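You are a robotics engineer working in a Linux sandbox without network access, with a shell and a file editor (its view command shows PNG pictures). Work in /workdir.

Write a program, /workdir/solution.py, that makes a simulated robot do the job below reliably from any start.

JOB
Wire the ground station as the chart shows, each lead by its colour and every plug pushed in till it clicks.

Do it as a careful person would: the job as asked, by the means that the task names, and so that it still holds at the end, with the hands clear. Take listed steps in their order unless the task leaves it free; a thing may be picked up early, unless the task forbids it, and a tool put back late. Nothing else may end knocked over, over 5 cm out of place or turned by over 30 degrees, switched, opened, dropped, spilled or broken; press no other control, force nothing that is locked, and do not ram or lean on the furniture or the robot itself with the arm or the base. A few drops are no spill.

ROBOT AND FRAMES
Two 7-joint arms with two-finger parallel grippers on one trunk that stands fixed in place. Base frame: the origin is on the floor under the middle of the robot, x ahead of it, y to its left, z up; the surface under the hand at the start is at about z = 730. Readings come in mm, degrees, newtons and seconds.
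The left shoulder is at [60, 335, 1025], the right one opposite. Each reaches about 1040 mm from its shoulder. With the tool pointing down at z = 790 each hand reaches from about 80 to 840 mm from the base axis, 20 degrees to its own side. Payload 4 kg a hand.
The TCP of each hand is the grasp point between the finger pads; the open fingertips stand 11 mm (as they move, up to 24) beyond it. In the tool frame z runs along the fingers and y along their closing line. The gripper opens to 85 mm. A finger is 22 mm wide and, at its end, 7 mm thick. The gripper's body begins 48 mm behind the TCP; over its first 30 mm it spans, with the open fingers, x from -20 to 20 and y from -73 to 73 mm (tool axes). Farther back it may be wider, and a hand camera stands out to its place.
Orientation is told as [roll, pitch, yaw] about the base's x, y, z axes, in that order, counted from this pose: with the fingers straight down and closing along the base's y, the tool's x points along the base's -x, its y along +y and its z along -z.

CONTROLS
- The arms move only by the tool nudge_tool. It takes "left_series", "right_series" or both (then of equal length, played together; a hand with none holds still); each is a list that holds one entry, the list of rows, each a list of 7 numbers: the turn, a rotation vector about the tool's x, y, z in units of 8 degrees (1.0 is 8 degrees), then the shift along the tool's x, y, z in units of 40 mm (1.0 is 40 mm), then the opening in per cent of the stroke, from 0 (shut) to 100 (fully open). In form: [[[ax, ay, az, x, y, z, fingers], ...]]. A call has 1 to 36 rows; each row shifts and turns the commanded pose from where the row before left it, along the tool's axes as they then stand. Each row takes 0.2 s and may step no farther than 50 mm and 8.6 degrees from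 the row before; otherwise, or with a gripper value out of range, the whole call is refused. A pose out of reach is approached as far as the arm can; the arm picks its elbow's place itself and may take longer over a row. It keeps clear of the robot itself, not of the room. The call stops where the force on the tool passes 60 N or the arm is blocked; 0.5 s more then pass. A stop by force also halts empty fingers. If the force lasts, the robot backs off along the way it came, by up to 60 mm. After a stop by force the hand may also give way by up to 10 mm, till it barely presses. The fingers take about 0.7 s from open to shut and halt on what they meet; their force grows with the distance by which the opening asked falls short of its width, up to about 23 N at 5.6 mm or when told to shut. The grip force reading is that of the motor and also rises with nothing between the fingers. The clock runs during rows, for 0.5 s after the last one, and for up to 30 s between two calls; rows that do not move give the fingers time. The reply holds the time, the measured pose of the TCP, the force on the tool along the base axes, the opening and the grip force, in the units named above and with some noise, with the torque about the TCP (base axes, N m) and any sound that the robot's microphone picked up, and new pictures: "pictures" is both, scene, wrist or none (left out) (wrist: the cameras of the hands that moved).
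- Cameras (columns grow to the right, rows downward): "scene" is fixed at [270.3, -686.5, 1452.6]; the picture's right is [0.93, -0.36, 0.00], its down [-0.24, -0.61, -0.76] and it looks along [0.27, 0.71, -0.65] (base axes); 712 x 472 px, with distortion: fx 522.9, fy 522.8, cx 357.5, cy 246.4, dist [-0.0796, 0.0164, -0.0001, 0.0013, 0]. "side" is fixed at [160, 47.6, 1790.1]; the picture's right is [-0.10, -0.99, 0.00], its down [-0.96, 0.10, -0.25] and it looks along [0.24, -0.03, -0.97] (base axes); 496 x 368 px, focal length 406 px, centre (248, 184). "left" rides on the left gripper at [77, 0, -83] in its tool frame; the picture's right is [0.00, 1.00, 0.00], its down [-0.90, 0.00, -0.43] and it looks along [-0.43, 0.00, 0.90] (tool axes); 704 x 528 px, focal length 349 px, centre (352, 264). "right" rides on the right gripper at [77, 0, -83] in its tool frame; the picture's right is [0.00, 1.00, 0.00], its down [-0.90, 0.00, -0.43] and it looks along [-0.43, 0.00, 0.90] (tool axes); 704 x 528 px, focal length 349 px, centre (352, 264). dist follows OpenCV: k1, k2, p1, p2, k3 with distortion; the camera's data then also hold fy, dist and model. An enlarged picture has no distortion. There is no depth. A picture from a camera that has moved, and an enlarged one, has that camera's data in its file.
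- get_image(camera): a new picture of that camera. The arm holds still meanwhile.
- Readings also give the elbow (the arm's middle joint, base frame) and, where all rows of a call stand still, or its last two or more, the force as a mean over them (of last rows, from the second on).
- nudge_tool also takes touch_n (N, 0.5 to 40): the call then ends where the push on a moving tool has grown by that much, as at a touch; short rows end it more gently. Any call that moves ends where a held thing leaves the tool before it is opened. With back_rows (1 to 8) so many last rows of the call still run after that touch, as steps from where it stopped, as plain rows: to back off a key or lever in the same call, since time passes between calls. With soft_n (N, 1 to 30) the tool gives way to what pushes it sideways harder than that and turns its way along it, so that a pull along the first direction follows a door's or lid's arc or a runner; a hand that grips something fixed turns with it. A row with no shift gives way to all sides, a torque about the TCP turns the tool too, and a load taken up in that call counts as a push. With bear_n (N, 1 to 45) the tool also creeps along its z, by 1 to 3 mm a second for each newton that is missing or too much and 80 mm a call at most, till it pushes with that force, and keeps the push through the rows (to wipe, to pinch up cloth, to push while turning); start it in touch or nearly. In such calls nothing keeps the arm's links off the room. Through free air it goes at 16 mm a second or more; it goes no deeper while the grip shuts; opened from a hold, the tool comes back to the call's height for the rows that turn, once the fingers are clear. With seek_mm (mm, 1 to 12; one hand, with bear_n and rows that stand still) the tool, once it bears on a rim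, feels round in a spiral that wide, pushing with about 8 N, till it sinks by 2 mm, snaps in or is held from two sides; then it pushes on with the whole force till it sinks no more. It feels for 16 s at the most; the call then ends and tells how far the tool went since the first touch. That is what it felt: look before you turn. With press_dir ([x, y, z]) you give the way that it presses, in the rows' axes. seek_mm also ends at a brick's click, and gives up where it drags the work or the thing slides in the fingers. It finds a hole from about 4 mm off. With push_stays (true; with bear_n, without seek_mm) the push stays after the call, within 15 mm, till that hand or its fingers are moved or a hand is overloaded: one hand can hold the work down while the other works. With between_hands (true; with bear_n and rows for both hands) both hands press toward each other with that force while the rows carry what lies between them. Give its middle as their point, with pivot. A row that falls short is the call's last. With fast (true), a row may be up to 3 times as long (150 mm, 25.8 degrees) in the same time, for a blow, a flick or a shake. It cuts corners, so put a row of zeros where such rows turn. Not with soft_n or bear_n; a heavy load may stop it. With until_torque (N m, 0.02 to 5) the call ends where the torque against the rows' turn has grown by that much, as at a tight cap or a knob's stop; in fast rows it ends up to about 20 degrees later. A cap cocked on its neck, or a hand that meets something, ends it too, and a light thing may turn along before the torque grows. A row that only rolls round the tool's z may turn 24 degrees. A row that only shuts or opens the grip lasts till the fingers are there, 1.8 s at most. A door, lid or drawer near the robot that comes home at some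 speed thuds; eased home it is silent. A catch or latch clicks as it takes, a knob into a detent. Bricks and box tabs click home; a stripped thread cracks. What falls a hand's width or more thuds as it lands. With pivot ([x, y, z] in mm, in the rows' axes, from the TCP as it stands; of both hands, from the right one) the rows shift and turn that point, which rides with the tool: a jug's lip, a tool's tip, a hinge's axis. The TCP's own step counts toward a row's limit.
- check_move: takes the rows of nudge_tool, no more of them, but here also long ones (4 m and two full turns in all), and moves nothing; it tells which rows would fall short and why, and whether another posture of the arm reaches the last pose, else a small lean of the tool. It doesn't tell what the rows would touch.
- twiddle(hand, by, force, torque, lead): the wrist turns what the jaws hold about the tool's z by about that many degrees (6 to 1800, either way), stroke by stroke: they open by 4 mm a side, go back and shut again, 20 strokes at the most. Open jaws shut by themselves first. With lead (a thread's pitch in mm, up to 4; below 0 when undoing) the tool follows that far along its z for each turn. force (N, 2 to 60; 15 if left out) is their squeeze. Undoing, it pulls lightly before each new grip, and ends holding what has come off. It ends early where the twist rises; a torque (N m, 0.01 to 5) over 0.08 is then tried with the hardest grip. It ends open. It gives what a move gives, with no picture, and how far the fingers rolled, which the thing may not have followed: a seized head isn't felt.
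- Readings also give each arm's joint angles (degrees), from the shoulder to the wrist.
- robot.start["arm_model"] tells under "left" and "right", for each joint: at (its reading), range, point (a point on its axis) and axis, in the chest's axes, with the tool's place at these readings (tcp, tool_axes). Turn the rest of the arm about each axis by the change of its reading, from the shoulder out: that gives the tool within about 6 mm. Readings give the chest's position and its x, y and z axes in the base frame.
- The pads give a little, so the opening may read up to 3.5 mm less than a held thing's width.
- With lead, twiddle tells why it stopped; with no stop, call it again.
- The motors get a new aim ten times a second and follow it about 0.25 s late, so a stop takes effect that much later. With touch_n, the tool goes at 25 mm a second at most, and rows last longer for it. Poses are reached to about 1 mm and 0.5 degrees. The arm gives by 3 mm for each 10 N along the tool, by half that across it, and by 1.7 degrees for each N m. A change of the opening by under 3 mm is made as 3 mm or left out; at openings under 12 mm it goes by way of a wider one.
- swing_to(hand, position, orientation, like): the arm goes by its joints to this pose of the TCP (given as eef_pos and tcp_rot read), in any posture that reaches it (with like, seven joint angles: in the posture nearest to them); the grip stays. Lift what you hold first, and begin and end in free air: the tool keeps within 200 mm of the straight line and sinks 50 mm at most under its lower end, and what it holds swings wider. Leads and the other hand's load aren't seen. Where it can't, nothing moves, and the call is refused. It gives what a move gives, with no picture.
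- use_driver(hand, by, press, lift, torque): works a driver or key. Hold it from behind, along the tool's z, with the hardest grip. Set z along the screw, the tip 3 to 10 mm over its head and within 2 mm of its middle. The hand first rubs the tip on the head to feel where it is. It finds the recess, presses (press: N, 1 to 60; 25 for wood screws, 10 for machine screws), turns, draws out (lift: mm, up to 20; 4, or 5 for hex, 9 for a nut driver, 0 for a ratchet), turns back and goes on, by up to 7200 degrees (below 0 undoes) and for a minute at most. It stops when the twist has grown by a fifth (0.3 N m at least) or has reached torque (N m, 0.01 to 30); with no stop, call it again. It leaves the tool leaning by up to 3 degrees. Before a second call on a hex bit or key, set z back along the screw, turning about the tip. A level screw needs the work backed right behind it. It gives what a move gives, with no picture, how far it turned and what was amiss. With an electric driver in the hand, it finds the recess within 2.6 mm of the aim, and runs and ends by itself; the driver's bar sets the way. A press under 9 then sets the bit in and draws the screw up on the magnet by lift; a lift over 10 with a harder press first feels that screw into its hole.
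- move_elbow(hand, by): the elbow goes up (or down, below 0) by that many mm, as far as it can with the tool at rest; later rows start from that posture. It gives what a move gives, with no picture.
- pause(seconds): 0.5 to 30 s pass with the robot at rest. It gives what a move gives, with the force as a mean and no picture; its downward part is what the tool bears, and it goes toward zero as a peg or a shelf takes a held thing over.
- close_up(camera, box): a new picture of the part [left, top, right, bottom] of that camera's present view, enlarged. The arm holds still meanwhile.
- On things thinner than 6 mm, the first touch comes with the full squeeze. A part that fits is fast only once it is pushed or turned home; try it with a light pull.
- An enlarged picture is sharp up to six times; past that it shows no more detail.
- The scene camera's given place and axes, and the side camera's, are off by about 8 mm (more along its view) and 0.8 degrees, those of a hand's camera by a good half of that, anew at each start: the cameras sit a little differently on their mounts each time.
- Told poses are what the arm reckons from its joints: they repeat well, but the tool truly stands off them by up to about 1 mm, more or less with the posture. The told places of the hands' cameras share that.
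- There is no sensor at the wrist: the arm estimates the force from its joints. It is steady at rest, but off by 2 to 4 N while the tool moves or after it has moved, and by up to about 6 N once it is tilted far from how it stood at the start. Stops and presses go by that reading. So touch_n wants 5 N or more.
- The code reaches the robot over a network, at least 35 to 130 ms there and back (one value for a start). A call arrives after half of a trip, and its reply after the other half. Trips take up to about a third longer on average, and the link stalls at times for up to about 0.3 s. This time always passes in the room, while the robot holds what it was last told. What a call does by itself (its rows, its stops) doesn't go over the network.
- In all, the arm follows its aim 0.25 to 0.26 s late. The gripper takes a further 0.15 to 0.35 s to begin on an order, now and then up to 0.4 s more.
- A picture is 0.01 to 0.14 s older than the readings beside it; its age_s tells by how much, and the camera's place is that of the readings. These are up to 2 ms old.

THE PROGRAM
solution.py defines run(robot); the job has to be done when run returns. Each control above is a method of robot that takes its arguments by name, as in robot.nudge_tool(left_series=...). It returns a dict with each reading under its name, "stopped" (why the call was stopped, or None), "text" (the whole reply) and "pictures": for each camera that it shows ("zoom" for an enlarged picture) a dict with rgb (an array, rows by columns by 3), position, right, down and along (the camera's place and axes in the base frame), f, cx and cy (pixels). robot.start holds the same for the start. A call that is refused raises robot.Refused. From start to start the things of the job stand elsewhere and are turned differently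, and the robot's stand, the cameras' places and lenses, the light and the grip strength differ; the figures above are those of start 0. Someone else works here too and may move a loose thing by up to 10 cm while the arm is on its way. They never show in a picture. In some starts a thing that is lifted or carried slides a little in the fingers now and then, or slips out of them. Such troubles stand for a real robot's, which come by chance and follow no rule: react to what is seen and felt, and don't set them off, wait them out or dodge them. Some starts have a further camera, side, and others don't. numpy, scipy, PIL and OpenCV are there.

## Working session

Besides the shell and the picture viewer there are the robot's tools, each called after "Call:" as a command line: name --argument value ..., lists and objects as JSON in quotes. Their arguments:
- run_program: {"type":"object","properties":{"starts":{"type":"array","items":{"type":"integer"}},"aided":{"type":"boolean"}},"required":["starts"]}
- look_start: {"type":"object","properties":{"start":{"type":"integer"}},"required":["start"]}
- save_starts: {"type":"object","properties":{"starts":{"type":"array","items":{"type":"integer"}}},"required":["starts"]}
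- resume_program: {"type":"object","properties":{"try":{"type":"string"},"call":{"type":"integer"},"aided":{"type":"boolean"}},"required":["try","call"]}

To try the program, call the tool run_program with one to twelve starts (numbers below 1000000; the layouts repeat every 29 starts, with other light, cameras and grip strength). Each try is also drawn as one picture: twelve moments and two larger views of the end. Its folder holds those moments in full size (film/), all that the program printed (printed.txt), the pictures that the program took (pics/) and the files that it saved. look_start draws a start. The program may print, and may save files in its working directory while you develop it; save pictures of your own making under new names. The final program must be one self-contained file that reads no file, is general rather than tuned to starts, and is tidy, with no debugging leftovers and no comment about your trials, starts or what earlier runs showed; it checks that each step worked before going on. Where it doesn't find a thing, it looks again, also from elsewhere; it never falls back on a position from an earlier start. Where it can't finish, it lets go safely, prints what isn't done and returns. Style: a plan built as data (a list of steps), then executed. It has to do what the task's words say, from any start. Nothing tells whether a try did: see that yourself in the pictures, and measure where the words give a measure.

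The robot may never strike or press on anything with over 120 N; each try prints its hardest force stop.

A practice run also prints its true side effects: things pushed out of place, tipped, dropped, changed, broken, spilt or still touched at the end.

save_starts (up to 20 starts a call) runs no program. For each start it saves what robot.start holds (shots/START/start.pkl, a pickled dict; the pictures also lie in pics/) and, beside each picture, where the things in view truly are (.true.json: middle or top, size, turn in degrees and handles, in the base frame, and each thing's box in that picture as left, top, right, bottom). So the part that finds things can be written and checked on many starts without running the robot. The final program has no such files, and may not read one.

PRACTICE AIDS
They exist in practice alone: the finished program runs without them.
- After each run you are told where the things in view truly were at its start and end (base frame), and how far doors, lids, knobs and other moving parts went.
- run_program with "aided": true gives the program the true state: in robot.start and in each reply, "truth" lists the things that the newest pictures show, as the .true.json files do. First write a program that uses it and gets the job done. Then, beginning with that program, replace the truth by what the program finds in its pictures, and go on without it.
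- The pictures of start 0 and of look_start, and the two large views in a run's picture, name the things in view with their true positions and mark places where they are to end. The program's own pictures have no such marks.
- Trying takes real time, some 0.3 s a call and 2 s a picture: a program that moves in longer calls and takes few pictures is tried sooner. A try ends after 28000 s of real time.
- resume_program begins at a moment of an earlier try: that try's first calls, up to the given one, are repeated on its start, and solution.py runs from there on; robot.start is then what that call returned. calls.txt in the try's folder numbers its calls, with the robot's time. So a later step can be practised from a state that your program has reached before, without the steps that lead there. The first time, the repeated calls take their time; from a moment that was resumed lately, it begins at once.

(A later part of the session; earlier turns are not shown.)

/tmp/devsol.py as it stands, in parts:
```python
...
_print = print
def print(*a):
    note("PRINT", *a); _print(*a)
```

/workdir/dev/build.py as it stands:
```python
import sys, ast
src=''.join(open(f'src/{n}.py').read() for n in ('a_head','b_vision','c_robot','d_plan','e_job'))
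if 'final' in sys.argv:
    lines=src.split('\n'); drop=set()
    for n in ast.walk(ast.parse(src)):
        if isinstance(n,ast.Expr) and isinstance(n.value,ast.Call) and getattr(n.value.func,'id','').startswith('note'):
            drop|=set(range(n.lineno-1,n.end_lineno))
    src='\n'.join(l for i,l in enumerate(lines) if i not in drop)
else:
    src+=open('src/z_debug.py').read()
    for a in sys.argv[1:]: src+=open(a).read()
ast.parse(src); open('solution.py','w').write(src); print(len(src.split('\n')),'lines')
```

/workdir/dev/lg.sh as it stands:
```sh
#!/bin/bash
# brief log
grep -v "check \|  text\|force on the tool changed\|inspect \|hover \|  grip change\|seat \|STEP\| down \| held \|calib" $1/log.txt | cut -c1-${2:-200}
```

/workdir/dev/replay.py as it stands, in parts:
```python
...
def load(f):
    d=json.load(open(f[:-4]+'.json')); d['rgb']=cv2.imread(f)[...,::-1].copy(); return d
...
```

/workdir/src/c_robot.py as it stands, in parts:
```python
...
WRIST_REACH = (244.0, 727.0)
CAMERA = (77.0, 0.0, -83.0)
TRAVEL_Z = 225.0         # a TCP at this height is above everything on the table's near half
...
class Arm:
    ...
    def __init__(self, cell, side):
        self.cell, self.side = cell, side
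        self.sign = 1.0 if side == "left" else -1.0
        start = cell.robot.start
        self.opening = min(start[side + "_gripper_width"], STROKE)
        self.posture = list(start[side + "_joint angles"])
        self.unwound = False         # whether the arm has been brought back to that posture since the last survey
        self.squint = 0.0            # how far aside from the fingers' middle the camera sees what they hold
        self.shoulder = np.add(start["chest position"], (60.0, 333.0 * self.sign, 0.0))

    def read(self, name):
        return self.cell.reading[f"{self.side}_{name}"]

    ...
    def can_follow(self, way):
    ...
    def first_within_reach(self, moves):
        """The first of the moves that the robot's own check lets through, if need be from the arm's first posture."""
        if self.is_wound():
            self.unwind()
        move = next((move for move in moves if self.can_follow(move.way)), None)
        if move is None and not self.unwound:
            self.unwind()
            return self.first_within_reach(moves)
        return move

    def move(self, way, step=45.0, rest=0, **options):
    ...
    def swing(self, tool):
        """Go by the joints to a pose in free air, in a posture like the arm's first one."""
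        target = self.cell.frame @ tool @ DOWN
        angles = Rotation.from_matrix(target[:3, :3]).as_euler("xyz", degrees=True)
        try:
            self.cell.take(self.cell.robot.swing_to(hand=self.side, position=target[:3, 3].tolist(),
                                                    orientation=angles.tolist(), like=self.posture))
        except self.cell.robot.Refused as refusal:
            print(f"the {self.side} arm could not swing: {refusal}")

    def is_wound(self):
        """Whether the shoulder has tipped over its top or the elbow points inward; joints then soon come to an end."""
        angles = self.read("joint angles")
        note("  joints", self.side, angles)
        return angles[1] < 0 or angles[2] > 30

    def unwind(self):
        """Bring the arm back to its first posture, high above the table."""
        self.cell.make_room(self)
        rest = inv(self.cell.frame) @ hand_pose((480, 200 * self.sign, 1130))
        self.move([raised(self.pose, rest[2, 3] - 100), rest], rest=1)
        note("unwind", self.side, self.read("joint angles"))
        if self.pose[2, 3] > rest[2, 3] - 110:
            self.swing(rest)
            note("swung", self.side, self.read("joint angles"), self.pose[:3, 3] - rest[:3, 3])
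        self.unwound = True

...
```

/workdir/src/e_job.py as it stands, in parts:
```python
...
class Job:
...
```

```bash
cd /workdir; dev/lg.sh runs/027_start3042 170 | grep -v "touch\|press\|reply\|gap " | awk '{k=$0; sub(/^\[[^]]*\] /,"",k); if (k!=p) print; p=k}' | head -150
```

```text
[ 18    18] frame [474.7 350.2 730.1] 0.12
[ 18    18]   joints left [95.4, 35.7, 120.9, 133.4, -44.3, 59.5, -131.1]
[ 20    26] unwind left [61.6, 37.2, 92.5, 71.4, -38.9, 106.5, -161.3]
[ 21    27] swung left [59.9, 28.9, 76.4, 71.8, -28.5, 99.8, -170.5] [-0.5  0.1  0.1]
[ 21    27]   joints right [102.2, -63.1, 60.9, 86.7, 61.1, 117.5, 156.4]
[ 23    33] unwind right [152.3, -39.4, 87.7, 72.3, 41.2, 105.0, 127.7]
[ 24    40] swung right [11.7, 17.8, -8.2, 69.9, 2.7, 92.6, 160.8] [-0.1 -0.4 -0.1]
[ 30    44] ends [('y', ' AV IN', 20, {'w': 282}), ('y', 'AV OUT', 241, {'w': 33}), ('r', 'r 12 V', -1, {}), ('r', ' OUT A', 0, {}), ('b', ' OUT B', 0, {}), ('b', 'r 12 V
[ 32    51] places [(0.0, 18.0, 0.0, 26.0, 0.0, 0.0), (1.8, 15.0, 0.0, 26.0, 0.0, 0.0)]
[ 32    51]   joints left [72.1, 44.1, 77.4, 90.0, -42.0, 91.1, -171.4]
[ 33    54] unwind left [61.1, 31.5, 82.4, 72.0, -32.2, 101.6, -167.0]
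[ 34    56] swung left [60.1, 29.1, 77.3, 72.0, -29.0, 99.9, -169.9] [-0.2  0.4 -0.3]
[ 37    56] move left lean -16.00 yaw 22.51 cost 1.31 open 26 None
[ 49    79] WIRED receiver 12 V True
[ 53    85]   joints left [80.1, 62.8, 111.4, 102.9, -57.9, 102.4, -148.7]
[ 54    87] unwind left [61.6, 42.3, 101.5, 71.9, -44.9, 111.0, -156.0]
[ 55    89] swung left [59.9, 28.9, 76.3, 71.7, -28.3, 99.7, -170.7] [-0.2  0.1  0.2]
[ 55    89]   joints right [-81.8, 42.6, -90.7, 84.0, 43.0, 94.7, 175.4]
[ 61    94] ends [('y', ' AV IN', 20, {'w': 283}), ('y', 'AV OUT', 241, {'w': 33}), ('r', ' OUT A', -8, {}), ('b', ' OUT B', 0, {}), ('b', 'r 12 V', 0, {}), ('w', 'SCREEN
[ 63   102] places [(0.0, 18.0, 0.0, 26.0, 0.0, 0.0), (1.8, 15.0, 0.0, 26.0, 0.0, 0.0)]
[ 63   102]   joints left [69.0, 60.9, 90.6, 71.2, -61.7, 109.8, -175.5]
[ 64   104] unwind left [68.1, 60.9, 97.7, 66.6, -64.5, 117.3, -175.5]
[ 71   108]   joints right [-81.5, 43.0, -90.6, 83.7, 43.0, 94.9, 175.7]
[ 72   108] move right lean -25.00 yaw -27.31 cost 0.25 open 26 None
[ 84   133] WIRED battery OUT A True
[ 88   143]   joints left [86.7, 60.3, 100.9, 89.8, -60.0, 99.6, -171.6]
[ 89   145] unwind left [61.6, 42.0, 100.8, 71.8, -44.4, 110.5, -156.3]
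[ 90   147] swung left [60.2, 28.8, 76.6, 71.9, -28.3, 99.4, -170.7] [ 0.4 -0.1 -0.2]
[ 90   147]   joints right [-81.5, 45.5, -94.9, 83.9, 46.0, 97.6, 172.3]
[ 96   154] ends [('y', ' AV IN', 20, {'w': 284}), ('y', 'AV OUT', 241, {'w': 33}), ('b', ' OUT B', 0, {}), ('b', 'r 12 V', 0, {}), ('w', 'SCREEN', 6, {}), ('w', ' VIDEO'
[ 98   161] places [(0.0, 18.0, 0.0, 26.0, 0.0, 0.0), (1.8, 15.0, 0.0, 26.0, 0.0, 0.0)]
[ 98   161]   joints right [-4.6, 42.7, -69.2, 89.1, 31.2, 80.5, 113.1]
[ 99   161] move right lean -25.00 yaw -6.47 cost -1.25 open 26 None
[112   188] WIRED battery OUT B True
[116   194]   joints left [10.5, 26.9, 73.4, 86.7, -25.6, 85.7, -116.7]
[118   201] unwind left [61.2, 30.6, 80.6, 72.1, -30.8, 100.6, -168.4]
[119   202] swung left [60.3, 29.1, 77.4, 72.1, -29.0, 99.6, -170.0] [ 0.1 -0.2 -0.4]
[119   202]   joints right [-82.0, 44.7, -93.8, 84.3, 45.1, 96.5, 173.1]
[125   208] ends [('y', ' AV IN', 20, {'w': 280}), ('y', 'AV OUT', 241, {'w': 33}), ('b', 'r 12 V', -8, {}), ('w', 'SCREEN', 6, {}), ('w', ' VIDEO', 4, {})] -> monitor 12
[127   214] places [(0.0, 18.0, 0.0, 26.0, 0.0, 0.0), (1.8, 21.0, 0.0, 26.0, 0.0, 0.0)]
[127   214]   joints right [-24.2, 39.1, -74.2, 98.5, 30.6, 78.8, 123.3]
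[128   214] move right lean -30.00 yaw -60.42 cost 11.06 open 26 None
[141   241] WIRED monitor 12 V True
[145   248]   joints left [10.8, 26.6, 73.5, 87.1, -25.7, 85.2, -116.6]
[147   254] unwind left [61.1, 30.7, 80.6, 71.9, -30.8, 100.9, -168.2]
[148   255] swung left [60.3, 29.0, 77.1, 71.9, -28.7, 99.7, -170.1] [-0.5 -0.3  0. ]
[148   255]   joints right [-81.2, 42.8, -90.5, 83.4, 43.1, 95.4, 175.5]
[154   260] ends [('y', ' AV IN', 20, {'w': 282}), ('y', 'AV OUT', 241, {'w': 32}), ('w', 'SCREEN', 6, {}), ('w', ' VIDEO', 4, {})] -> monitor VIDEO
[156   266] places [(0.0, 18.0, 0.0, 34.0, 0.0, 0.0), (1.8, 15.0, 0.0, 34.0, 0.0, 0.0)]
[157   271]   joints left [10.6, 26.4, 73.6, 87.7, -25.8, 84.9, -116.4]
[158   274] unwind left [60.5, 31.4, 81.3, 71.4, -31.8, 101.6, -168.0]
[159   275] swung left [59.8, 28.8, 76.3, 71.9, -28.6, 99.7, -170.3] [-0.3 -0.3 -0.5]
[165   275]   joints left [59.8, 28.8, 76.3, 71.9, -28.6, 99.7, -170.3]
[166   277] unwind left [60.2, 28.9, 76.7, 71.8, -28.2, 99.5, -170.8]
[167   278] swung left [60.3, 28.9, 76.7, 71.9, -28.3, 99.4, -170.7] [0.3 0.2 0.2]
[169   278]   joints left [60.3, 28.9, 76.7, 71.9, -28.3, 99.4, -170.7]
[170   280] unwind left [59.8, 28.9, 76.3, 71.6, -28.4, 99.9, -170.2]
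[171   280] swung left [59.8, 28.9, 76.3, 71.6, -28.4, 99.9, -170.2] [-0.6 -0.3  0.1]
[173   280]   joints left [59.8, 28.9, 76.3, 71.6, -28.4, 99.9, -170.2]
[174   282] unwind left [60.3, 28.9, 76.7, 71.9, -28.2, 99.4, -170.7]
[175   283] swung left [60.3, 28.9, 76.7, 71.9, -28.2, 99.4, -170.7] [0.4 0.3 0.3]
[177   283]   joints left [60.3, 28.9, 76.7, 71.9, -28.2, 99.4, -170.7]
[178   284] unwind left [59.8, 28.9, 76.3, 71.6, -28.4, 99.9, -170.2]
[179   285] swung left [59.8, 28.9, 76.3, 71.6, -28.4, 99.9, -170.2] [-0.4 -0.1 -0.1]
[181   285]   joints left [59.8, 28.9, 76.3, 71.6, -28.4, 99.9, -170.2]
[182   287] unwind left [60.3, 28.9, 76.7, 71.9, -28.2, 99.4, -170.8]
[183   288] swung left [60.3, 28.9, 76.7, 71.9, -28.2, 99.4, -170.8] [0.3 0.1 0.2]
[185   288]   joints left [60.3, 28.9, 76.7, 71.9, -28.2, 99.4, -170.8]
[186   289] unwind left [59.8, 28.9, 76.2, 71.6, -28.4, 99.9, -170.2]
[187   290] swung left [59.8, 28.9, 76.2, 71.6, -28.4, 99.9, -170.3] [-0.4 -0.2  0.3]
[189   290]   joints left [59.8, 28.9, 76.2, 71.6, -28.4, 99.9, -170.3]
[190   292] unwind left [60.3, 28.9, 76.6, 71.9, -28.2, 99.4, -170.8]
[191   293] swung left [60.3, 28.9, 76.6, 71.9, -28.2, 99.4, -170.8] [0.3 0.3 0.3]
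[193   293]   joints left [60.3, 28.9, 76.6, 71.9, -28.2, 99.4, -170.8]
[194   294] unwind left [59.8, 28.9, 76.2, 71.6, -28.4, 99.9, -170.3]
[195   295] swung left [59.5, 29.0, 76.1, 71.5, -28.5, 100.0, -170.2] [0.4 0.5 0.4]
[197   295]   joints left [59.5, 29.0, 76.1, 71.5, -28.5, 100.0, -170.2]
[198   297] unwind left [60.5, 28.8, 76.7, 72.0, -28.1, 99.4, -170.9]
[199   298] swung left [60.2, 28.9, 76.6, 71.9, -28.2, 99.4, -170.8] [0.3 0.1 0.1]
[201   298]   joints left [60.2, 28.9, 76.6, 71.9, -28.2, 99.4, -170.8]
[202   299] unwind left [59.8, 28.9, 76.2, 71.6, -28.4, 99.9, -170.3]
[203   300] swung left [59.5, 29.0, 76.1, 71.5, -28.5, 100.0, -170.2] [0.5 0.1 0.3]
[205   300]   joints left [59.5, 29.0, 76.1, 71.5, -28.5, 100.0, -170.2]
[206   302] unwind left [60.7, 28.4, 76.8, 72.5, -28.2, 98.9, -170.8]
[207   303] swung left [60.5, 28.5, 76.7, 72.4, -28.3, 99.0, -170.7] [ 0.1  0.3 -0.1]
[209   303]   joints left [60.5, 28.5, 76.7, 72.4, -28.3, 99.0, -170.7]
[210   304] unwind left [59.6, 29.0, 76.1, 71.6, -28.4, 99.9, -170.2]
[211   305] swung left [59.6, 28.9, 76.1, 71.6, -28.4, 99.9, -170.2] [0.2 0.4 0. ]
[213   305]   joints left [59.6, 28.9, 76.1, 71.6, -28.4, 99.9, -170.2]
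[214   308] unwind left [60.4, 28.8, 76.6, 71.9, -28.2, 99.4, -171.0]
[215   309] swung left [60.5, 28.8, 76.6, 72.0, -28.1, 99.3, -170.9] [-0.5  0.  -0.1]
[217   309]   joints left [60.5, 28.8, 76.6, 72.0, -28.1, 99.3, -170.9]
[218   310] unwind left [59.5, 28.7, 76.1, 71.8, -28.7, 99.6, -170.2]
[219   311] swung left [60.4, 28.7, 76.5, 72.0, -28.0, 99.2, -170.5] [-0.2  0.3 -0.2]
[221   311]   joints left [60.4, 28.7, 76.5, 72.0, -28.0, 99.2, -170.5]
[222   314] unwind left [59.8, 28.7, 76.2, 72.0, -28.7, 99.6, -170.7]
[223   314] swung left [60.1, 28.7, 76.3, 71.9, -28.2, 99.4, -170.4] [ 0.4  0.3 -0.3]
[225   314]   joints left [60.1, 28.7, 76.3, 71.9, -28.2, 99.4, -170.4]
[226   316] unwind left [60.3, 28.7, 76.5, 72.1, -28.2, 99.4, -170.9]
[227   317] swung left [60.0, 28.7, 76.4, 71.9, -28.3, 99.5, -170.8] [0.1 0.1 0. ]
[229   317]   joints left [60.0, 28.7, 76.4, 71.9, -28.3, 99.5, -170.8]
[230   319] unwind left [60.0, 28.7, 76.3, 71.9, -28.2, 99.4, -170.4]
[231   319] swung left [60.0, 28.7, 76.3, 71.9, -28.2, 99.4, -170.4] [0.1 0.1 0. ]
[233   319]   joints left [60.0, 28.7, 76.3, 71.9, -28.2, 99.4, -170.4]
[234   321] unwind left [60.1, 28.7, 76.4, 71.9, -28.3, 99.4, -170.8]
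[235   322] swung left [60.1, 28.7, 76.4, 71.9, -28.3, 99.4, -170.8] [ 0.2  0.1 -0.1]
[237   322]   joints left [60.1, 28.7, 76.4, 71.9, -28.3, 99.4, -170.8]
[238   324] unwind left [60.0, 28.7, 76.2, 71.9, -28.2, 99.4, -170.4]
[239   325] swung left [60.0, 28.7, 76.2, 71.9, -28.2, 99.4, -170.4] [0.1 0.1 0. ]
[241   325]   joints left [60.0, 28.7, 76.2, 71.9, -28.2, 99.4, -170.4]
[242   327] unwind left [60.1, 28.7, 76.4, 71.9, -28.3, 99.4, -170.9]
[243   328] swung left [60.1, 28.7, 76.4, 71.9, -28.3, 99.4, -170.8] [ 0.1 -0.  -0.1]
[245   328]   joints left [60.1, 28.7, 76.4, 71.9, -28.3, 99.4, -170.8]
[246   329] unwind left [60.0, 28.7, 76.2, 71.9, -28.2, 99.4, -170.4]
[247   330] swung left [60.0, 28.7, 76.2, 71.9, -28.2, 99.4, -170.4] [ 0.1 -0.   0. ]
[249   330]   joints left [60.0, 28.7, 76.2, 71.9, -28.2, 99.4, -170.4]
[250   332] unwind left [60.1, 28.7, 76.4, 71.9, -28.3, 99.4, -170.9]
[251   332] swung left [60.0, 28.7, 76.4, 71.9, -28.3, 99.4, -170.9] [ 0.1 -0.  -0.1]
[253   332]   joints left [60.0, 28.7, 76.4, 71.9, -28.3, 99.4, -170.9]
[254   334] unwind left [60.0, 28.7, 76.2, 71.9, -28.2, 99.4, -170.4]
[255   335] swung left [60.0, 28.7, 76.2, 71.9, -28.2, 99.4, -170.4] [ 0.1 -0.   0. ]
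[257   335]   joints left [60.0, 28.7, 76.2, 71.9, -28.2, 99.4, -170.4]
[258   336] unwind left [60.1, 28.7, 76.3, 71.9, -28.3, 99.4, -170.9]
[259   337] swung left [60.0, 28.7, 76.3, 71.9, -28.3, 99.4, -170.9] [ 0.1 -0.1 -0.1]
[261   337]   joints left [60.0, 28.7, 76.3, 71.9, -28.3, 99.4, -170.9]
[262   339] unwind left [60.0, 28.7, 76.2, 71.9, -28.2, 99.4, -170.4]
[263   340] swung left [60.0, 28.7, 76.2, 71.9, -28.2, 99.4, -170.4] [ 0.1 -0.   0. ]
[265   340]   joints left [60.0, 28.7, 76.2, 71.9, -28.2, 99.4, -170.4]
[266   342] unwind left [60.0, 28.7, 76.3, 71.9, -28.3, 99.4, -170.9]
[267   343] swung left [60.0, 28.7, 76.3, 71.9, -28.3, 99.4, -170.9] [ 0.1 -0.1 -0.1]
[269   343]   joints left [60.0, 28.7, 76.3, 71.9, -28.3, 99.4, -170.9]
[270   344] unwind left [60.0, 28.7, 76.2, 71.9, -28.2, 99.4, -170.4]
[271   345] swung left [60.0, 28.7, 76.2, 71.9, -28.2, 99.4, -170.4] [ 0.1 -0.1  0. ]
[273   345]   joints left [60.0, 28.7, 76.2, 71.9, -28.2, 99.4, -170.4]
[274   347] unwind left [60.0, 28.7, 76.3, 71.9, -28.3, 99.4, -170.9]
[275   348] swung left [60.0, 28.7, 76.3, 71.9, -28.3, 99.4, -170.9] [ 0.1 -0.1 -0.1]
[277   348]   joints left [60.0, 28.7, 76.3, 71.9, -28.3, 99.4, -170.9]
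[278   350] unwind left [60.0, 28.6, 76.2, 71.9, -28.2, 99.4, -170.4]
[279   350] swung left [60.0, 28.6, 76.2, 71.9, -28.2, 99.4, -170.4] [ 0.1 -0.1  0. ]
[281   350]   joints left [60.0, 28.6, 76.2, 71.9, -28.2, 99.4, -170.4]
[282   352] unwind left [60.0, 28.7, 76.3, 71.9, -28.3, 99.4, -170.9]
[283   353] swung left [60.0, 28.7, 76.3, 71.9, -28.3, 99.4, -170.9] [ 0.1 -0.1 -0.1]
[285   353]   joints left [60.0, 28.7, 76.3, 71.9, -28.3, 99.4, -170.9]
[286   355] unwind left [60.0, 28.6, 76.1, 71.9, -28.2, 99.4, -170.4]
[287   356] swung left [60.0, 28.6, 76.2, 71.9, -28.2, 99.4, -170.4] [ 0.1 -0.1  0. ]
[289   356]   joints left [60.0, 28.6, 76.2, 71.9, -28.2, 99.4, -170.4]
[290   357] unwind left [60.0, 28.7, 76.3, 71.9, -28.3, 99.4, -170.9]
[291   358] swung left [60.0, 28.7, 76.3, 71.9, -28.3, 99.4, -170.9] [ 0.1 -0.2 -0.1]
[293   358]   joints left [60.0, 28.7, 76.3, 71.9, -28.3, 99.4, -170.9]
[294   360] unwind left [60.0, 28.6, 76.1, 71.9, -28.2, 99.4, -170.4]
```

```bash
cd /workdir && python3 -c "
import pickle,glob
for f in sorted(glob.glob('shots/*/start.pkl'),key=lambda f:int(f.split('/')[1])):
    s=pickle.load(open(f,'rb'))
    print(f.split('/')[1], [round(a) for a in s['left_joint angles']], [round(a) for a in s['left_eef_pos']], [round(a) for a in s['right_joint angles']], [round(a) for a in s['right_eef_pos']])
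"; grep "joints\|unwind\|swung" runs/027_start3018/log.txt | head -20 | cut -c1-120;  grep -h "unwind\|swung" runs/027_start3040/log.txt runs/027_start2004/log.txt | head -30 | cut -c1-120
```

```text
0 [-4, 30, -39, 75, 18, 81, 145] [517, 167, 1035] [-27, 32, -68, 79, 29, 88, 141] [491, -233, 1071]
1 [10, 20, -28, 74, 9, 88, 143] [445, 116, 1104] [-25, 17, -61, 83, 15, 88, 144] [415, -198, 1113]
2 [-20, 20, -42, 85, 14, 80, 158] [476, 263, 1057] [16, 25, -26, 80, 11, 77, 138] [453, -76, 1030]
3 [13, 20, -25, 70, 8, 92, 144] [446, 112, 1126] [-38, 32, -74, 89, 31, 82, 142] [469, -274, 1035]
4 [-12, 24, -38, 81, 15, 80, 153] [495, 224, 1049] [-13, 29, -47, 81, 21, 79, 146] [504, -204, 1030]
5 [37, 31, 68, 87, -28, 82, -147] [505, 372, 1026] [7, 22, -32, 83, 11, 79, 141] [445, -115, 1049]
6 [57, 18, 75, 85, -17, 90, -162] [443, 314, 1115] [44, 18, -1, 76, 0, 86, 135] [376, -18, 1090]
7 [7, 18, -29, 78, 9, 86, 144] [440, 134, 1096] [-8, 18, -45, 86, 13, 81, 143] [430, -162, 1069]
8 [132, -38, 86, 89, 38, 93, 136] [459, 292, 1070] [19, 25, -22, 80, 10, 76, 138] [454, -70, 1024]
9 [-17, 23, -40, 88, 15, 74, 155] [482, 252, 1021] [-14, 19, -52, 82, 15, 86, 142] [427, -170, 1095]
10 [-16, 27, -49, 80, 20, 82, 148] [499, 216, 1049] [-6, 18, -42, 85, 12, 81, 143] [432, -158, 1070]
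11 [1, 11, -23, 90, 4, 80, 155] [414, 200, 1077] [-17, 27, -47, 83, 20, 79, 148] [496, -223, 1034]
12 [-12, 18, -51, 77, 14, 91, 143] [428, 168, 1126] [-30, 32, -66, 86, 29, 81, 142] [484, -248, 1032]
13 [22, 24, -21, 64, 8, 93, 140] [455, 63, 1117] [-52, 37, -92, 92, 37, 90, 139] [438, -322, 1059]
14 [1, 13, -29, 78, 6, 90, 151] [425, 176, 1125] [-28, 30, -67, 80, 28, 88, 143] [486, -242, 1073]
15 [-38, 24, -84, 84, 24, 93, 136] [405, 218, 1121] [20, 22, -21, 65, 8, 93, 142] [453, -81, 1125]
16 [-43, 10, -68, 88, 10, 88, 155] [387, 248, 1123] [16, 23, -23, 79, 9, 79, 140] [452, -86, 1045]
17 [-18, 11, -24, 88, 4, 82, 174] [440, 318, 1084] [5, 19, -33, 75, 10, 89, 143] [442, -131, 1112]
18 [-16, 30, -51, 83, 24, 78, 144] [501, 210, 1018] [2, 22, -38, 84, 14, 78, 138] [444, -121, 1042]
19 [-21, 20, -62, 80, 17, 90, 140] [422, 181, 1118] [-39, 19, -76, 90, 18, 86, 143] [401, -225, 1094]
20 [10, 22, -31, 81, 11, 80, 140] [447, 106, 1053] [-40, 34, -83, 83, 34, 92, 140] [466, -280, 1079]
21 [-1, 14, -31, 87, 8, 80, 150] [424, 176, 1072] [-22, 19, -60, 89, 17, 81, 142] [419, -190, 1069]
22 [-31, 25, -62, 81, 22, 87, 150] [474, 266, 1084] [-10, 14, -41, 82, 9, 88, 149] [420, -186, 1114]
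23 [40, 28, 65, 87, -25, 81, -154] [501, 338, 1036] [15, 20, -23, 73, 8, 88, 143] [448, -104, 1103]
24 [21, 24, -19, 75, 8, 83, 140] [454, 73, 1062] [-41, 34, -83, 83, 34, 92, 140] [465, -281, 1080]
25 [47, 21, 72, 85, -20, 88, -155] [464, 349, 1094] [14, 22, -24, 80, 9, 81, 142] [449, -100, 1058]
26 [-47, 29, -84, 80, 29, 95, 147] [447, 310, 1119] [38, 18, -7, 88, 2, 74, 135] [374, -34, 1027]
27 [133, -45, 83, 95, 45, 92, 128] [459, 290, 1028] [23, 23, -17, 72, 7, 85, 141] [455, -70, 1077]
28 [-8, 21, -31, 79, 11, 83, 157] [493, 229, 1069] [-36, 34, -78, 84, 33, 88, 139] [475, -265, 1063]
[ 18    14]   joints left [84.0, 34.0, 106.9, 126.3, -46.6, 58.0, -134.5]
[ 20    22] unwind left [62.0, 37.2, 92.7, 71.8, -38.8, 106.2, -161.0]
[ 21    23] swung left [62.1, 36.3, 91.2, 71.9, -37.8, 105.3, -161.9] [-0.1 -0.6 -0.4]
[ 21    23]   joints right [-80.7, 47.9, -97.6, 83.7, 48.3, 99.9, 170.4]
[ 29    37]   joints left [64.2, 52.4, 79.4, 76.7, -49.6, 99.8, -171.3]
[ 30    40] unwind left [62.1, 35.1, 89.4, 72.0, -36.5, 104.3, -163.1]
[ 31    41] swung left [62.0, 35.1, 89.4, 72.0, -36.4, 104.4, -163.1] [-0.2  0.5 -0.1]
[ 49    73]   joints left [78.6, 57.2, 91.6, 81.5, -57.8, 96.1, -175.3]
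[ 50    75] unwind left [61.7, 42.1, 101.4, 72.0, -44.8, 110.7, -156.1]
[ 51    76] swung left [62.4, 36.5, 92.0, 72.1, -38.1, 105.4, -161.8] [-0.3 -0.1 -0.4]
[ 51    76]   joints right [-81.5, 46.1, -95.5, 84.0, 46.5, 98.1, 171.8]
[ 59    91]   joints left [53.3, 52.5, 76.7, 73.6, -47.6, 99.6, -164.5]
[ 60    95] unwind left [62.3, 34.9, 89.4, 72.2, -36.3, 104.1, -163.0]
[ 61    96] swung left [62.2, 35.0, 89.3, 72.1, -36.3, 104.2, -163.1] [-0.2  0.1 -0.4]
[ 68    99]   joints right [-81.1, 44.4, -93.0, 83.8, 45.0, 96.7, 173.8]
[ 86   134]   joints left [74.3, 43.7, 83.2, 95.0, -44.0, 81.7, -166.0]
[ 88   137] unwind left [61.8, 33.0, 85.2, 71.7, -33.6, 102.6, -165.6]
[ 89   138] swung left [61.8, 33.0, 85.3, 71.8, -33.5, 102.5, -165.5] [0.1 0.2 0.2]
[ 89   138]   joints right [-80.7, 46.2, -95.0, 83.5, 46.6, 98.5, 172.2]
[ 97   152]   joints right [-12.9, 48.8, -69.3, 78.6, 37.2, 88.4, 126.0]
[ 22    40] unwind left [156.7, -52.2, 68.6, 71.5, 55.8, 117.7, 115.8]
[ 23    48] swung left [-5.5, 20.8, -35.6, 69.3, 12.1, 93.4, 152.7] [ 0.3 -0.   0.2]
[164   289] unwind left [-21.1, 33.3, -75.2, 68.5, 32.9, 100.3, 135.1]
[165   292] swung left [-5.8, 20.9, -36.0, 69.3, 12.1, 93.4, 152.6] [ 0.5 -0.1  0.1]
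```

Call:
save_starts --starts '[3042,3018]'

```text
shots/3042: start.pkl, pics/000_scene.true.json, pics/000_right.true.json, pics/000_left.true.json, pics/000_side.true.json
shots/3018: start.pkl, pics/000_scene.true.json, pics/000_right.true.json, pics/000_left.true.json, pics/000_side.true.json
```

```bash
cd /workdir && python3 - <<'E'
def sub(p, old, new):
    s=open(p).read(); assert s.count(old)==1, (p, old, s.count(old)); open(p,'w').write(s.replace(old,new))
p='src/c_robot.py'
sub(p, '''        self.posture = list(start[side + "_joint angles"])
''', '')
sub(p, "whether the arm has been brought back to that posture since the last survey", "whether the arm has been brought into its best posture since the last survey")
sub(p, "like=self.posture", "like=POSTURE")
sub(p, "in a posture like the arm's first one.", "in a posture like the arm's best one.")
sub(p, "if need be from the arm's first posture.", "if need be from the arm's best posture.")
sub(p, "Bring the arm back to its first posture, high above the table.", "Bring the arm into its best posture, high above the table.")
sub(p, '''CAMERA = (77.0''', '''POSTURE = [-15, 28, -60, 70, 25, 95, 143]        # joint angles with the elbow up and outward; both arms mirror them
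CAMERA = (77.0''')
sub(p, '''        if self.is_wound():
            self.unwind()
        move = next((move for move in moves if self.can_follow(move.way)), None)
        if move is None and not self.unwound:
            self.unwind()
            return self.first_within_reach(moves)
        return move
''', '''        if self.unwound or not self.is_wound():
            move = next((move for move in moves if self.can_follow(move.way)), None)
            if move is not None or self.unwound:
                return move
        self.unwind()
        return self.first_within_reach(moves)
''')
E
cat > dev/x_probe.py <<'E'

def run(robot):
    job = Job(robot); cell = job.cell
    for arm in cell.arms:
        _print(arm.side, arm.read('joint angles'))
        arm.unwind()
        _print(arm.side, arm.read('joint angles'), arm.read('eef_pos'), cell.reading['clock'], cell.reading['stopped'])
E
python3 dev/build.py dev/x_probe.py
```

```text
1689 lines
```

Call:
run_program --starts '[3042,5,6,8]'

```text
start 3042: the program ran to its end; ended at 32 s after 6 calls; force stops 0; side effects: none; picture: runs/029_start3042/film.png
truly, at the start (base frame, mm): yellow lead middle [293.0, 264.0, 733.0]; yellow plug middle [372.0, 311.0, 736.0], turned -90.0 degrees; yellow plug middle [372.0, 216.0, 736.0], turned -90.0 degrees; red lead middle [299.0, 19.0, 733.0]; red plug middle [352.0, 92.0, 736.0], turned -67.0 degrees; red plug middle [388.0, 4.0, 736.0], turned -67.0 degrees; blue lead middle [246.0, -117.0, 733.0]; blue plug middle [330.0, -74.0, 736.0], turned -96.0 degrees; blue plug middle [319.0, -179.0, 736.0], turned -96.0 degrees; white lead middle [301.0, 87.0, 737.0]; white plug middle [370.0, 429.0, 736.0], turned -137.0 degrees; white plug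 middle [366.0, -223.0, 736.0], turned -111.0 degrees; wiring chart middle [748.0, 86.0, 863.0], turned -105.0 degrees
truly, at the end (base frame, mm): yellow lead middle [293.0, 264.0, 733.0]; yellow plug middle [372.0, 311.0, 736.0], turned -90.0 degrees; yellow plug middle [372.0, 216.0, 736.0], turned -90.0 degrees; red lead middle [299.0, 19.0, 733.0]; red plug middle [352.0, 92.0, 736.0], turned -67.0 degrees; red plug middle [388.0, 4.0, 736.0], turned -67.0 degrees; blue lead middle [246.0, -117.0, 733.0]; blue plug middle [330.0, -74.0, 736.0], turned -96.0 degrees; blue plug middle [319.0, -179.0, 736.0], turned -96.0 degrees; white lead middle [301.0, 87.0, 737.0]; white plug middle [370.0, 429.0, 736.0], turned -137.0 degrees; white plug middle [366.0, -223.0, 736.0], turned -111.0 degrees
left [15.6, 19.8, 32.1, 85.3, -10.6, 77.9, -162.8]
left [-16.7, 26.8, -59.0, 68.7, 22.8, 96.4, 143.0] [480.0, 200.0, 1129.8] 24.8 None
right [-81.7, 42.8, -90.8, 83.8, 43.0, 95.1, 175.4]
right [-16.9, 26.8, -59.3, 68.8, 22.9, 96.3, 143.2] [480.3, -199.9, 1129.8] 31.8 None

start 5: the program ran to its end; ended at 30 s after 6 calls; force stops 0; side effects: none; picture: runs/029_start5/film.png
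truly, at the start (base frame, mm): yellow lead middle [432.0, 246.0, 733.0]; yellow plug middle [524.0, 254.0, 736.0], turned -116.0 degrees; yellow plug middle [482.0, 169.0, 736.0], turned -116.0 degrees; red lead middle [383.0, 41.0, 733.0]; red plug middle [430.0, 118.0, 736.0], turned -63.0 degrees; red plug middle [473.0, 33.0, 736.0], turned -63.0 degrees; blue lead middle [440.0, -131.0, 733.0]; blue plug middle [526.0, -91.0, 736.0], turned -99.0 degrees; blue plug middle [509.0, -195.0, 736.0], turned -99.0 degrees; white lead middle [341.0, 20.0, 732.0]; white plug middle [486.0, 328.0, 736.0], turned -93.0 degrees; white plug middle [456.0, -301.0, 736.0], turned -93.0 degrees; wiring chart middle [822.0, 235.0, 863.0], turned -90.0 degrees
truly, at the end (base frame, mm): yellow lead middle [432.0, 246.0, 733.0]; yellow plug middle [524.0, 254.0, 736.0], turned -116.0 degrees; yellow plug middle [482.0, 169.0, 736.0], turned -116.0 degrees; red lead middle [383.0, 41.0, 733.0]; red plug middle [430.0, 118.0, 736.0], turned -63.0 degrees; red plug middle [473.0, 33.0, 736.0], turned -63.0 degrees; blue lead middle [440.0, -131.0, 733.0]; blue plug middle [526.0, -91.0, 736.0], turned -99.0 degrees; blue plug middle [509.0, -195.0, 736.0], turned -99.0 degrees; white lead middle [341.0, 20.0, 732.0]; white plug middle [486.0, 328.0, 736.0], turned -93.0 degrees; white plug middle [456.0, -301.0, 736.0], turned -93.0 degrees
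left [36.7, 30.6, 68.3, 87.2, -28.5, 81.5, -146.9]
left [-16.7, 26.7, -58.8, 68.6, 22.7, 96.5, 143.1] [480.1, 200.0, 1130.2] 22.3 None
right [-81.8, 42.9, -91.0, 83.8, 43.2, 95.2, 175.4]
right [-16.9, 26.8, -59.3, 68.8, 23.0, 96.3, 143.2] [480.2, -200.2, 1130.2] 29.7 None

start 6: the program ran to its end; ended at 33 s after 6 calls; force stops 0; side effects: none; picture: runs/029_start6/film.png
truly, at the start (base frame, mm): yellow lead middle [446.0, 361.0, 733.0]; yellow plug middle [538.0, 366.0, 736.0], turned -118.0 degrees; yellow plug middle [494.0, 282.0, 736.0], turned -118.0 degrees; red lead middle [494.0, 79.0, 733.0]; red plug middle [528.0, 163.0, 736.0], turned -54.0 degrees; red plug middle [585.0, 86.0, 736.0], turned -54.0 degrees; blue lead middle [445.0, -107.0, 733.0]; blue plug middle [487.0, -23.0, 736.0], turned -59.0 degrees; blue plug middle [540.0, -114.0, 736.0], turned -61.0 degrees; white lead middle [356.0, 141.0, 656.0]; white plug middle [457.0, 440.0, 741.0], turned -67.0 degrees; white plug middle [463.0, -167.0, 740.0], turned -118.0 degrees
truly, at the end (base frame, mm): yellow lead middle [446.0, 361.0, 733.0]; yellow plug middle [538.0, 366.0, 736.0], turned -118.0 degrees; yellow plug middle [494.0, 282.0, 736.0], turned -118.0 degrees; red lead middle [494.0, 79.0, 733.0]; red plug middle [528.0, 163.0, 736.0], turned -54.0 degrees; red plug middle [585.0, 86.0, 736.0], turned -54.0 degrees; blue lead middle [445.0, -107.0, 733.0]; blue plug middle [487.0, -23.0, 736.0], turned -59.0 degrees; blue plug middle [540.0, -114.0, 736.0], turned -61.0 degrees; white lead middle [356.0, 141.0, 656.0]; white plug middle [457.0, 440.0, 741.0], turned -67.0 degrees; white plug middle [463.0, -167.0, 740.0], turned -118.0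 degrees
left [56.7, 17.5, 75.2, 85.0, -17.0, 90.3, -162.3]
left [-17.0, 26.4, -59.0, 69.1, 22.9, 95.9, 143.1] [479.9, 200.2, 1130.1] 24.7 None
right [-81.6, 42.8, -90.8, 83.7, 42.9, 95.1, 175.3]
right [-17.0, 27.0, -59.6, 68.6, 23.1, 96.5, 142.9] [480.4, -200.1, 1130.3] 32.6 None

start 8: the program ran to its end; ended at 21 s after 6 calls; force stops 0; side effects: none; picture: runs/029_start8/film.png
truly, at the start (base frame, mm): yellow lead middle [393.0, 247.0, 733.0]; yellow plug middle [478.0, 282.0, 736.0], turned -99.0 degrees; yellow plug middle [464.0, 188.0, 736.0], turned -99.0 degrees; red lead middle [411.0, 48.0, 733.0]; red plug middle [486.0, 108.0, 736.0], turned -79.0 degrees; red plug middle [488.0, 1.0, 737.0], turned -87.0 degrees; blue lead middle [423.0, -39.0, 734.0]; blue plug middle [516.0, -35.0, 736.0], turned -121.0 degrees; blue plug middle [464.0, -124.0, 736.0], turned -122.0 degrees; white lead middle [309.0, 40.0, 690.0]; white plug middle [408.0, 360.0, 737.0], turned -76.0 degrees; white plug middle [471.0, -262.0, 736.0], turned -104.0 degrees; wiring chart middle [794.0, 214.0, 863.0], turned -92.0 degrees
truly, at the end (base frame, mm): yellow lead middle [393.0, 247.0, 733.0]; yellow plug middle [478.0, 282.0, 736.0], turned -99.0 degrees; yellow plug middle [464.0, 188.0, 736.0], turned -99.0 degrees; red lead middle [411.0, 48.0, 733.0]; red plug middle [486.0, 108.0, 736.0], turned -79.0 degrees; red plug middle [488.0, 1.0, 737.0], turned -87.0 degrees; blue lead middle [423.0, -39.0, 734.0]; blue plug middle [516.0, -35.0, 736.0], turned -121.0 degrees; blue plug middle [464.0, -124.0, 736.0], turned -122.0 degrees; white lead middle [309.0, 40.0, 690.0]; white plug middle [408.0, 360.0, 737.0], turned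 -76.0 degrees; white plug middle [471.0, -262.0, 736.0], turned -104.0 degrees
left [131.5, -38.2, 86.2, 89.2, 38.1, 93.1, 135.9]
left [-16.6, 26.4, -58.5, 69.0, 22.7, 96.0, 143.2] [480.1, 200.0, 1129.4] 14.0 None
right [-81.7, 42.9, -90.7, 83.8, 43.1, 95.0, 175.5]
right [-17.0, 26.8, -59.4, 68.8, 23.0, 96.3, 143.1] [480.0, -200.1, 1130.0] 21.4 None
```

```bash
cd /workdir && python3 - <<'E'
def sub(p, old, new):
    s=open(p).read(); assert s.count(old)==1, (p, old, s.count(old)); open(p,'w').write(s.replace(old,new))
p='src/c_robot.py'
sub(p, '''"""Whether the shoulder has tipped over its top or the elbow points inward; joints then soon come to an end."""''', '''"""Whether the shoulder has tipped over its top or the hand is turned the other way round; both cut reach."""''')
sub(p, "return angles[1] < 0 or angles[2] > 30", "return angles[1] < 0 or angles[6] < 0")
E
python3 dev/build.py
```

```text
1682 lines
```

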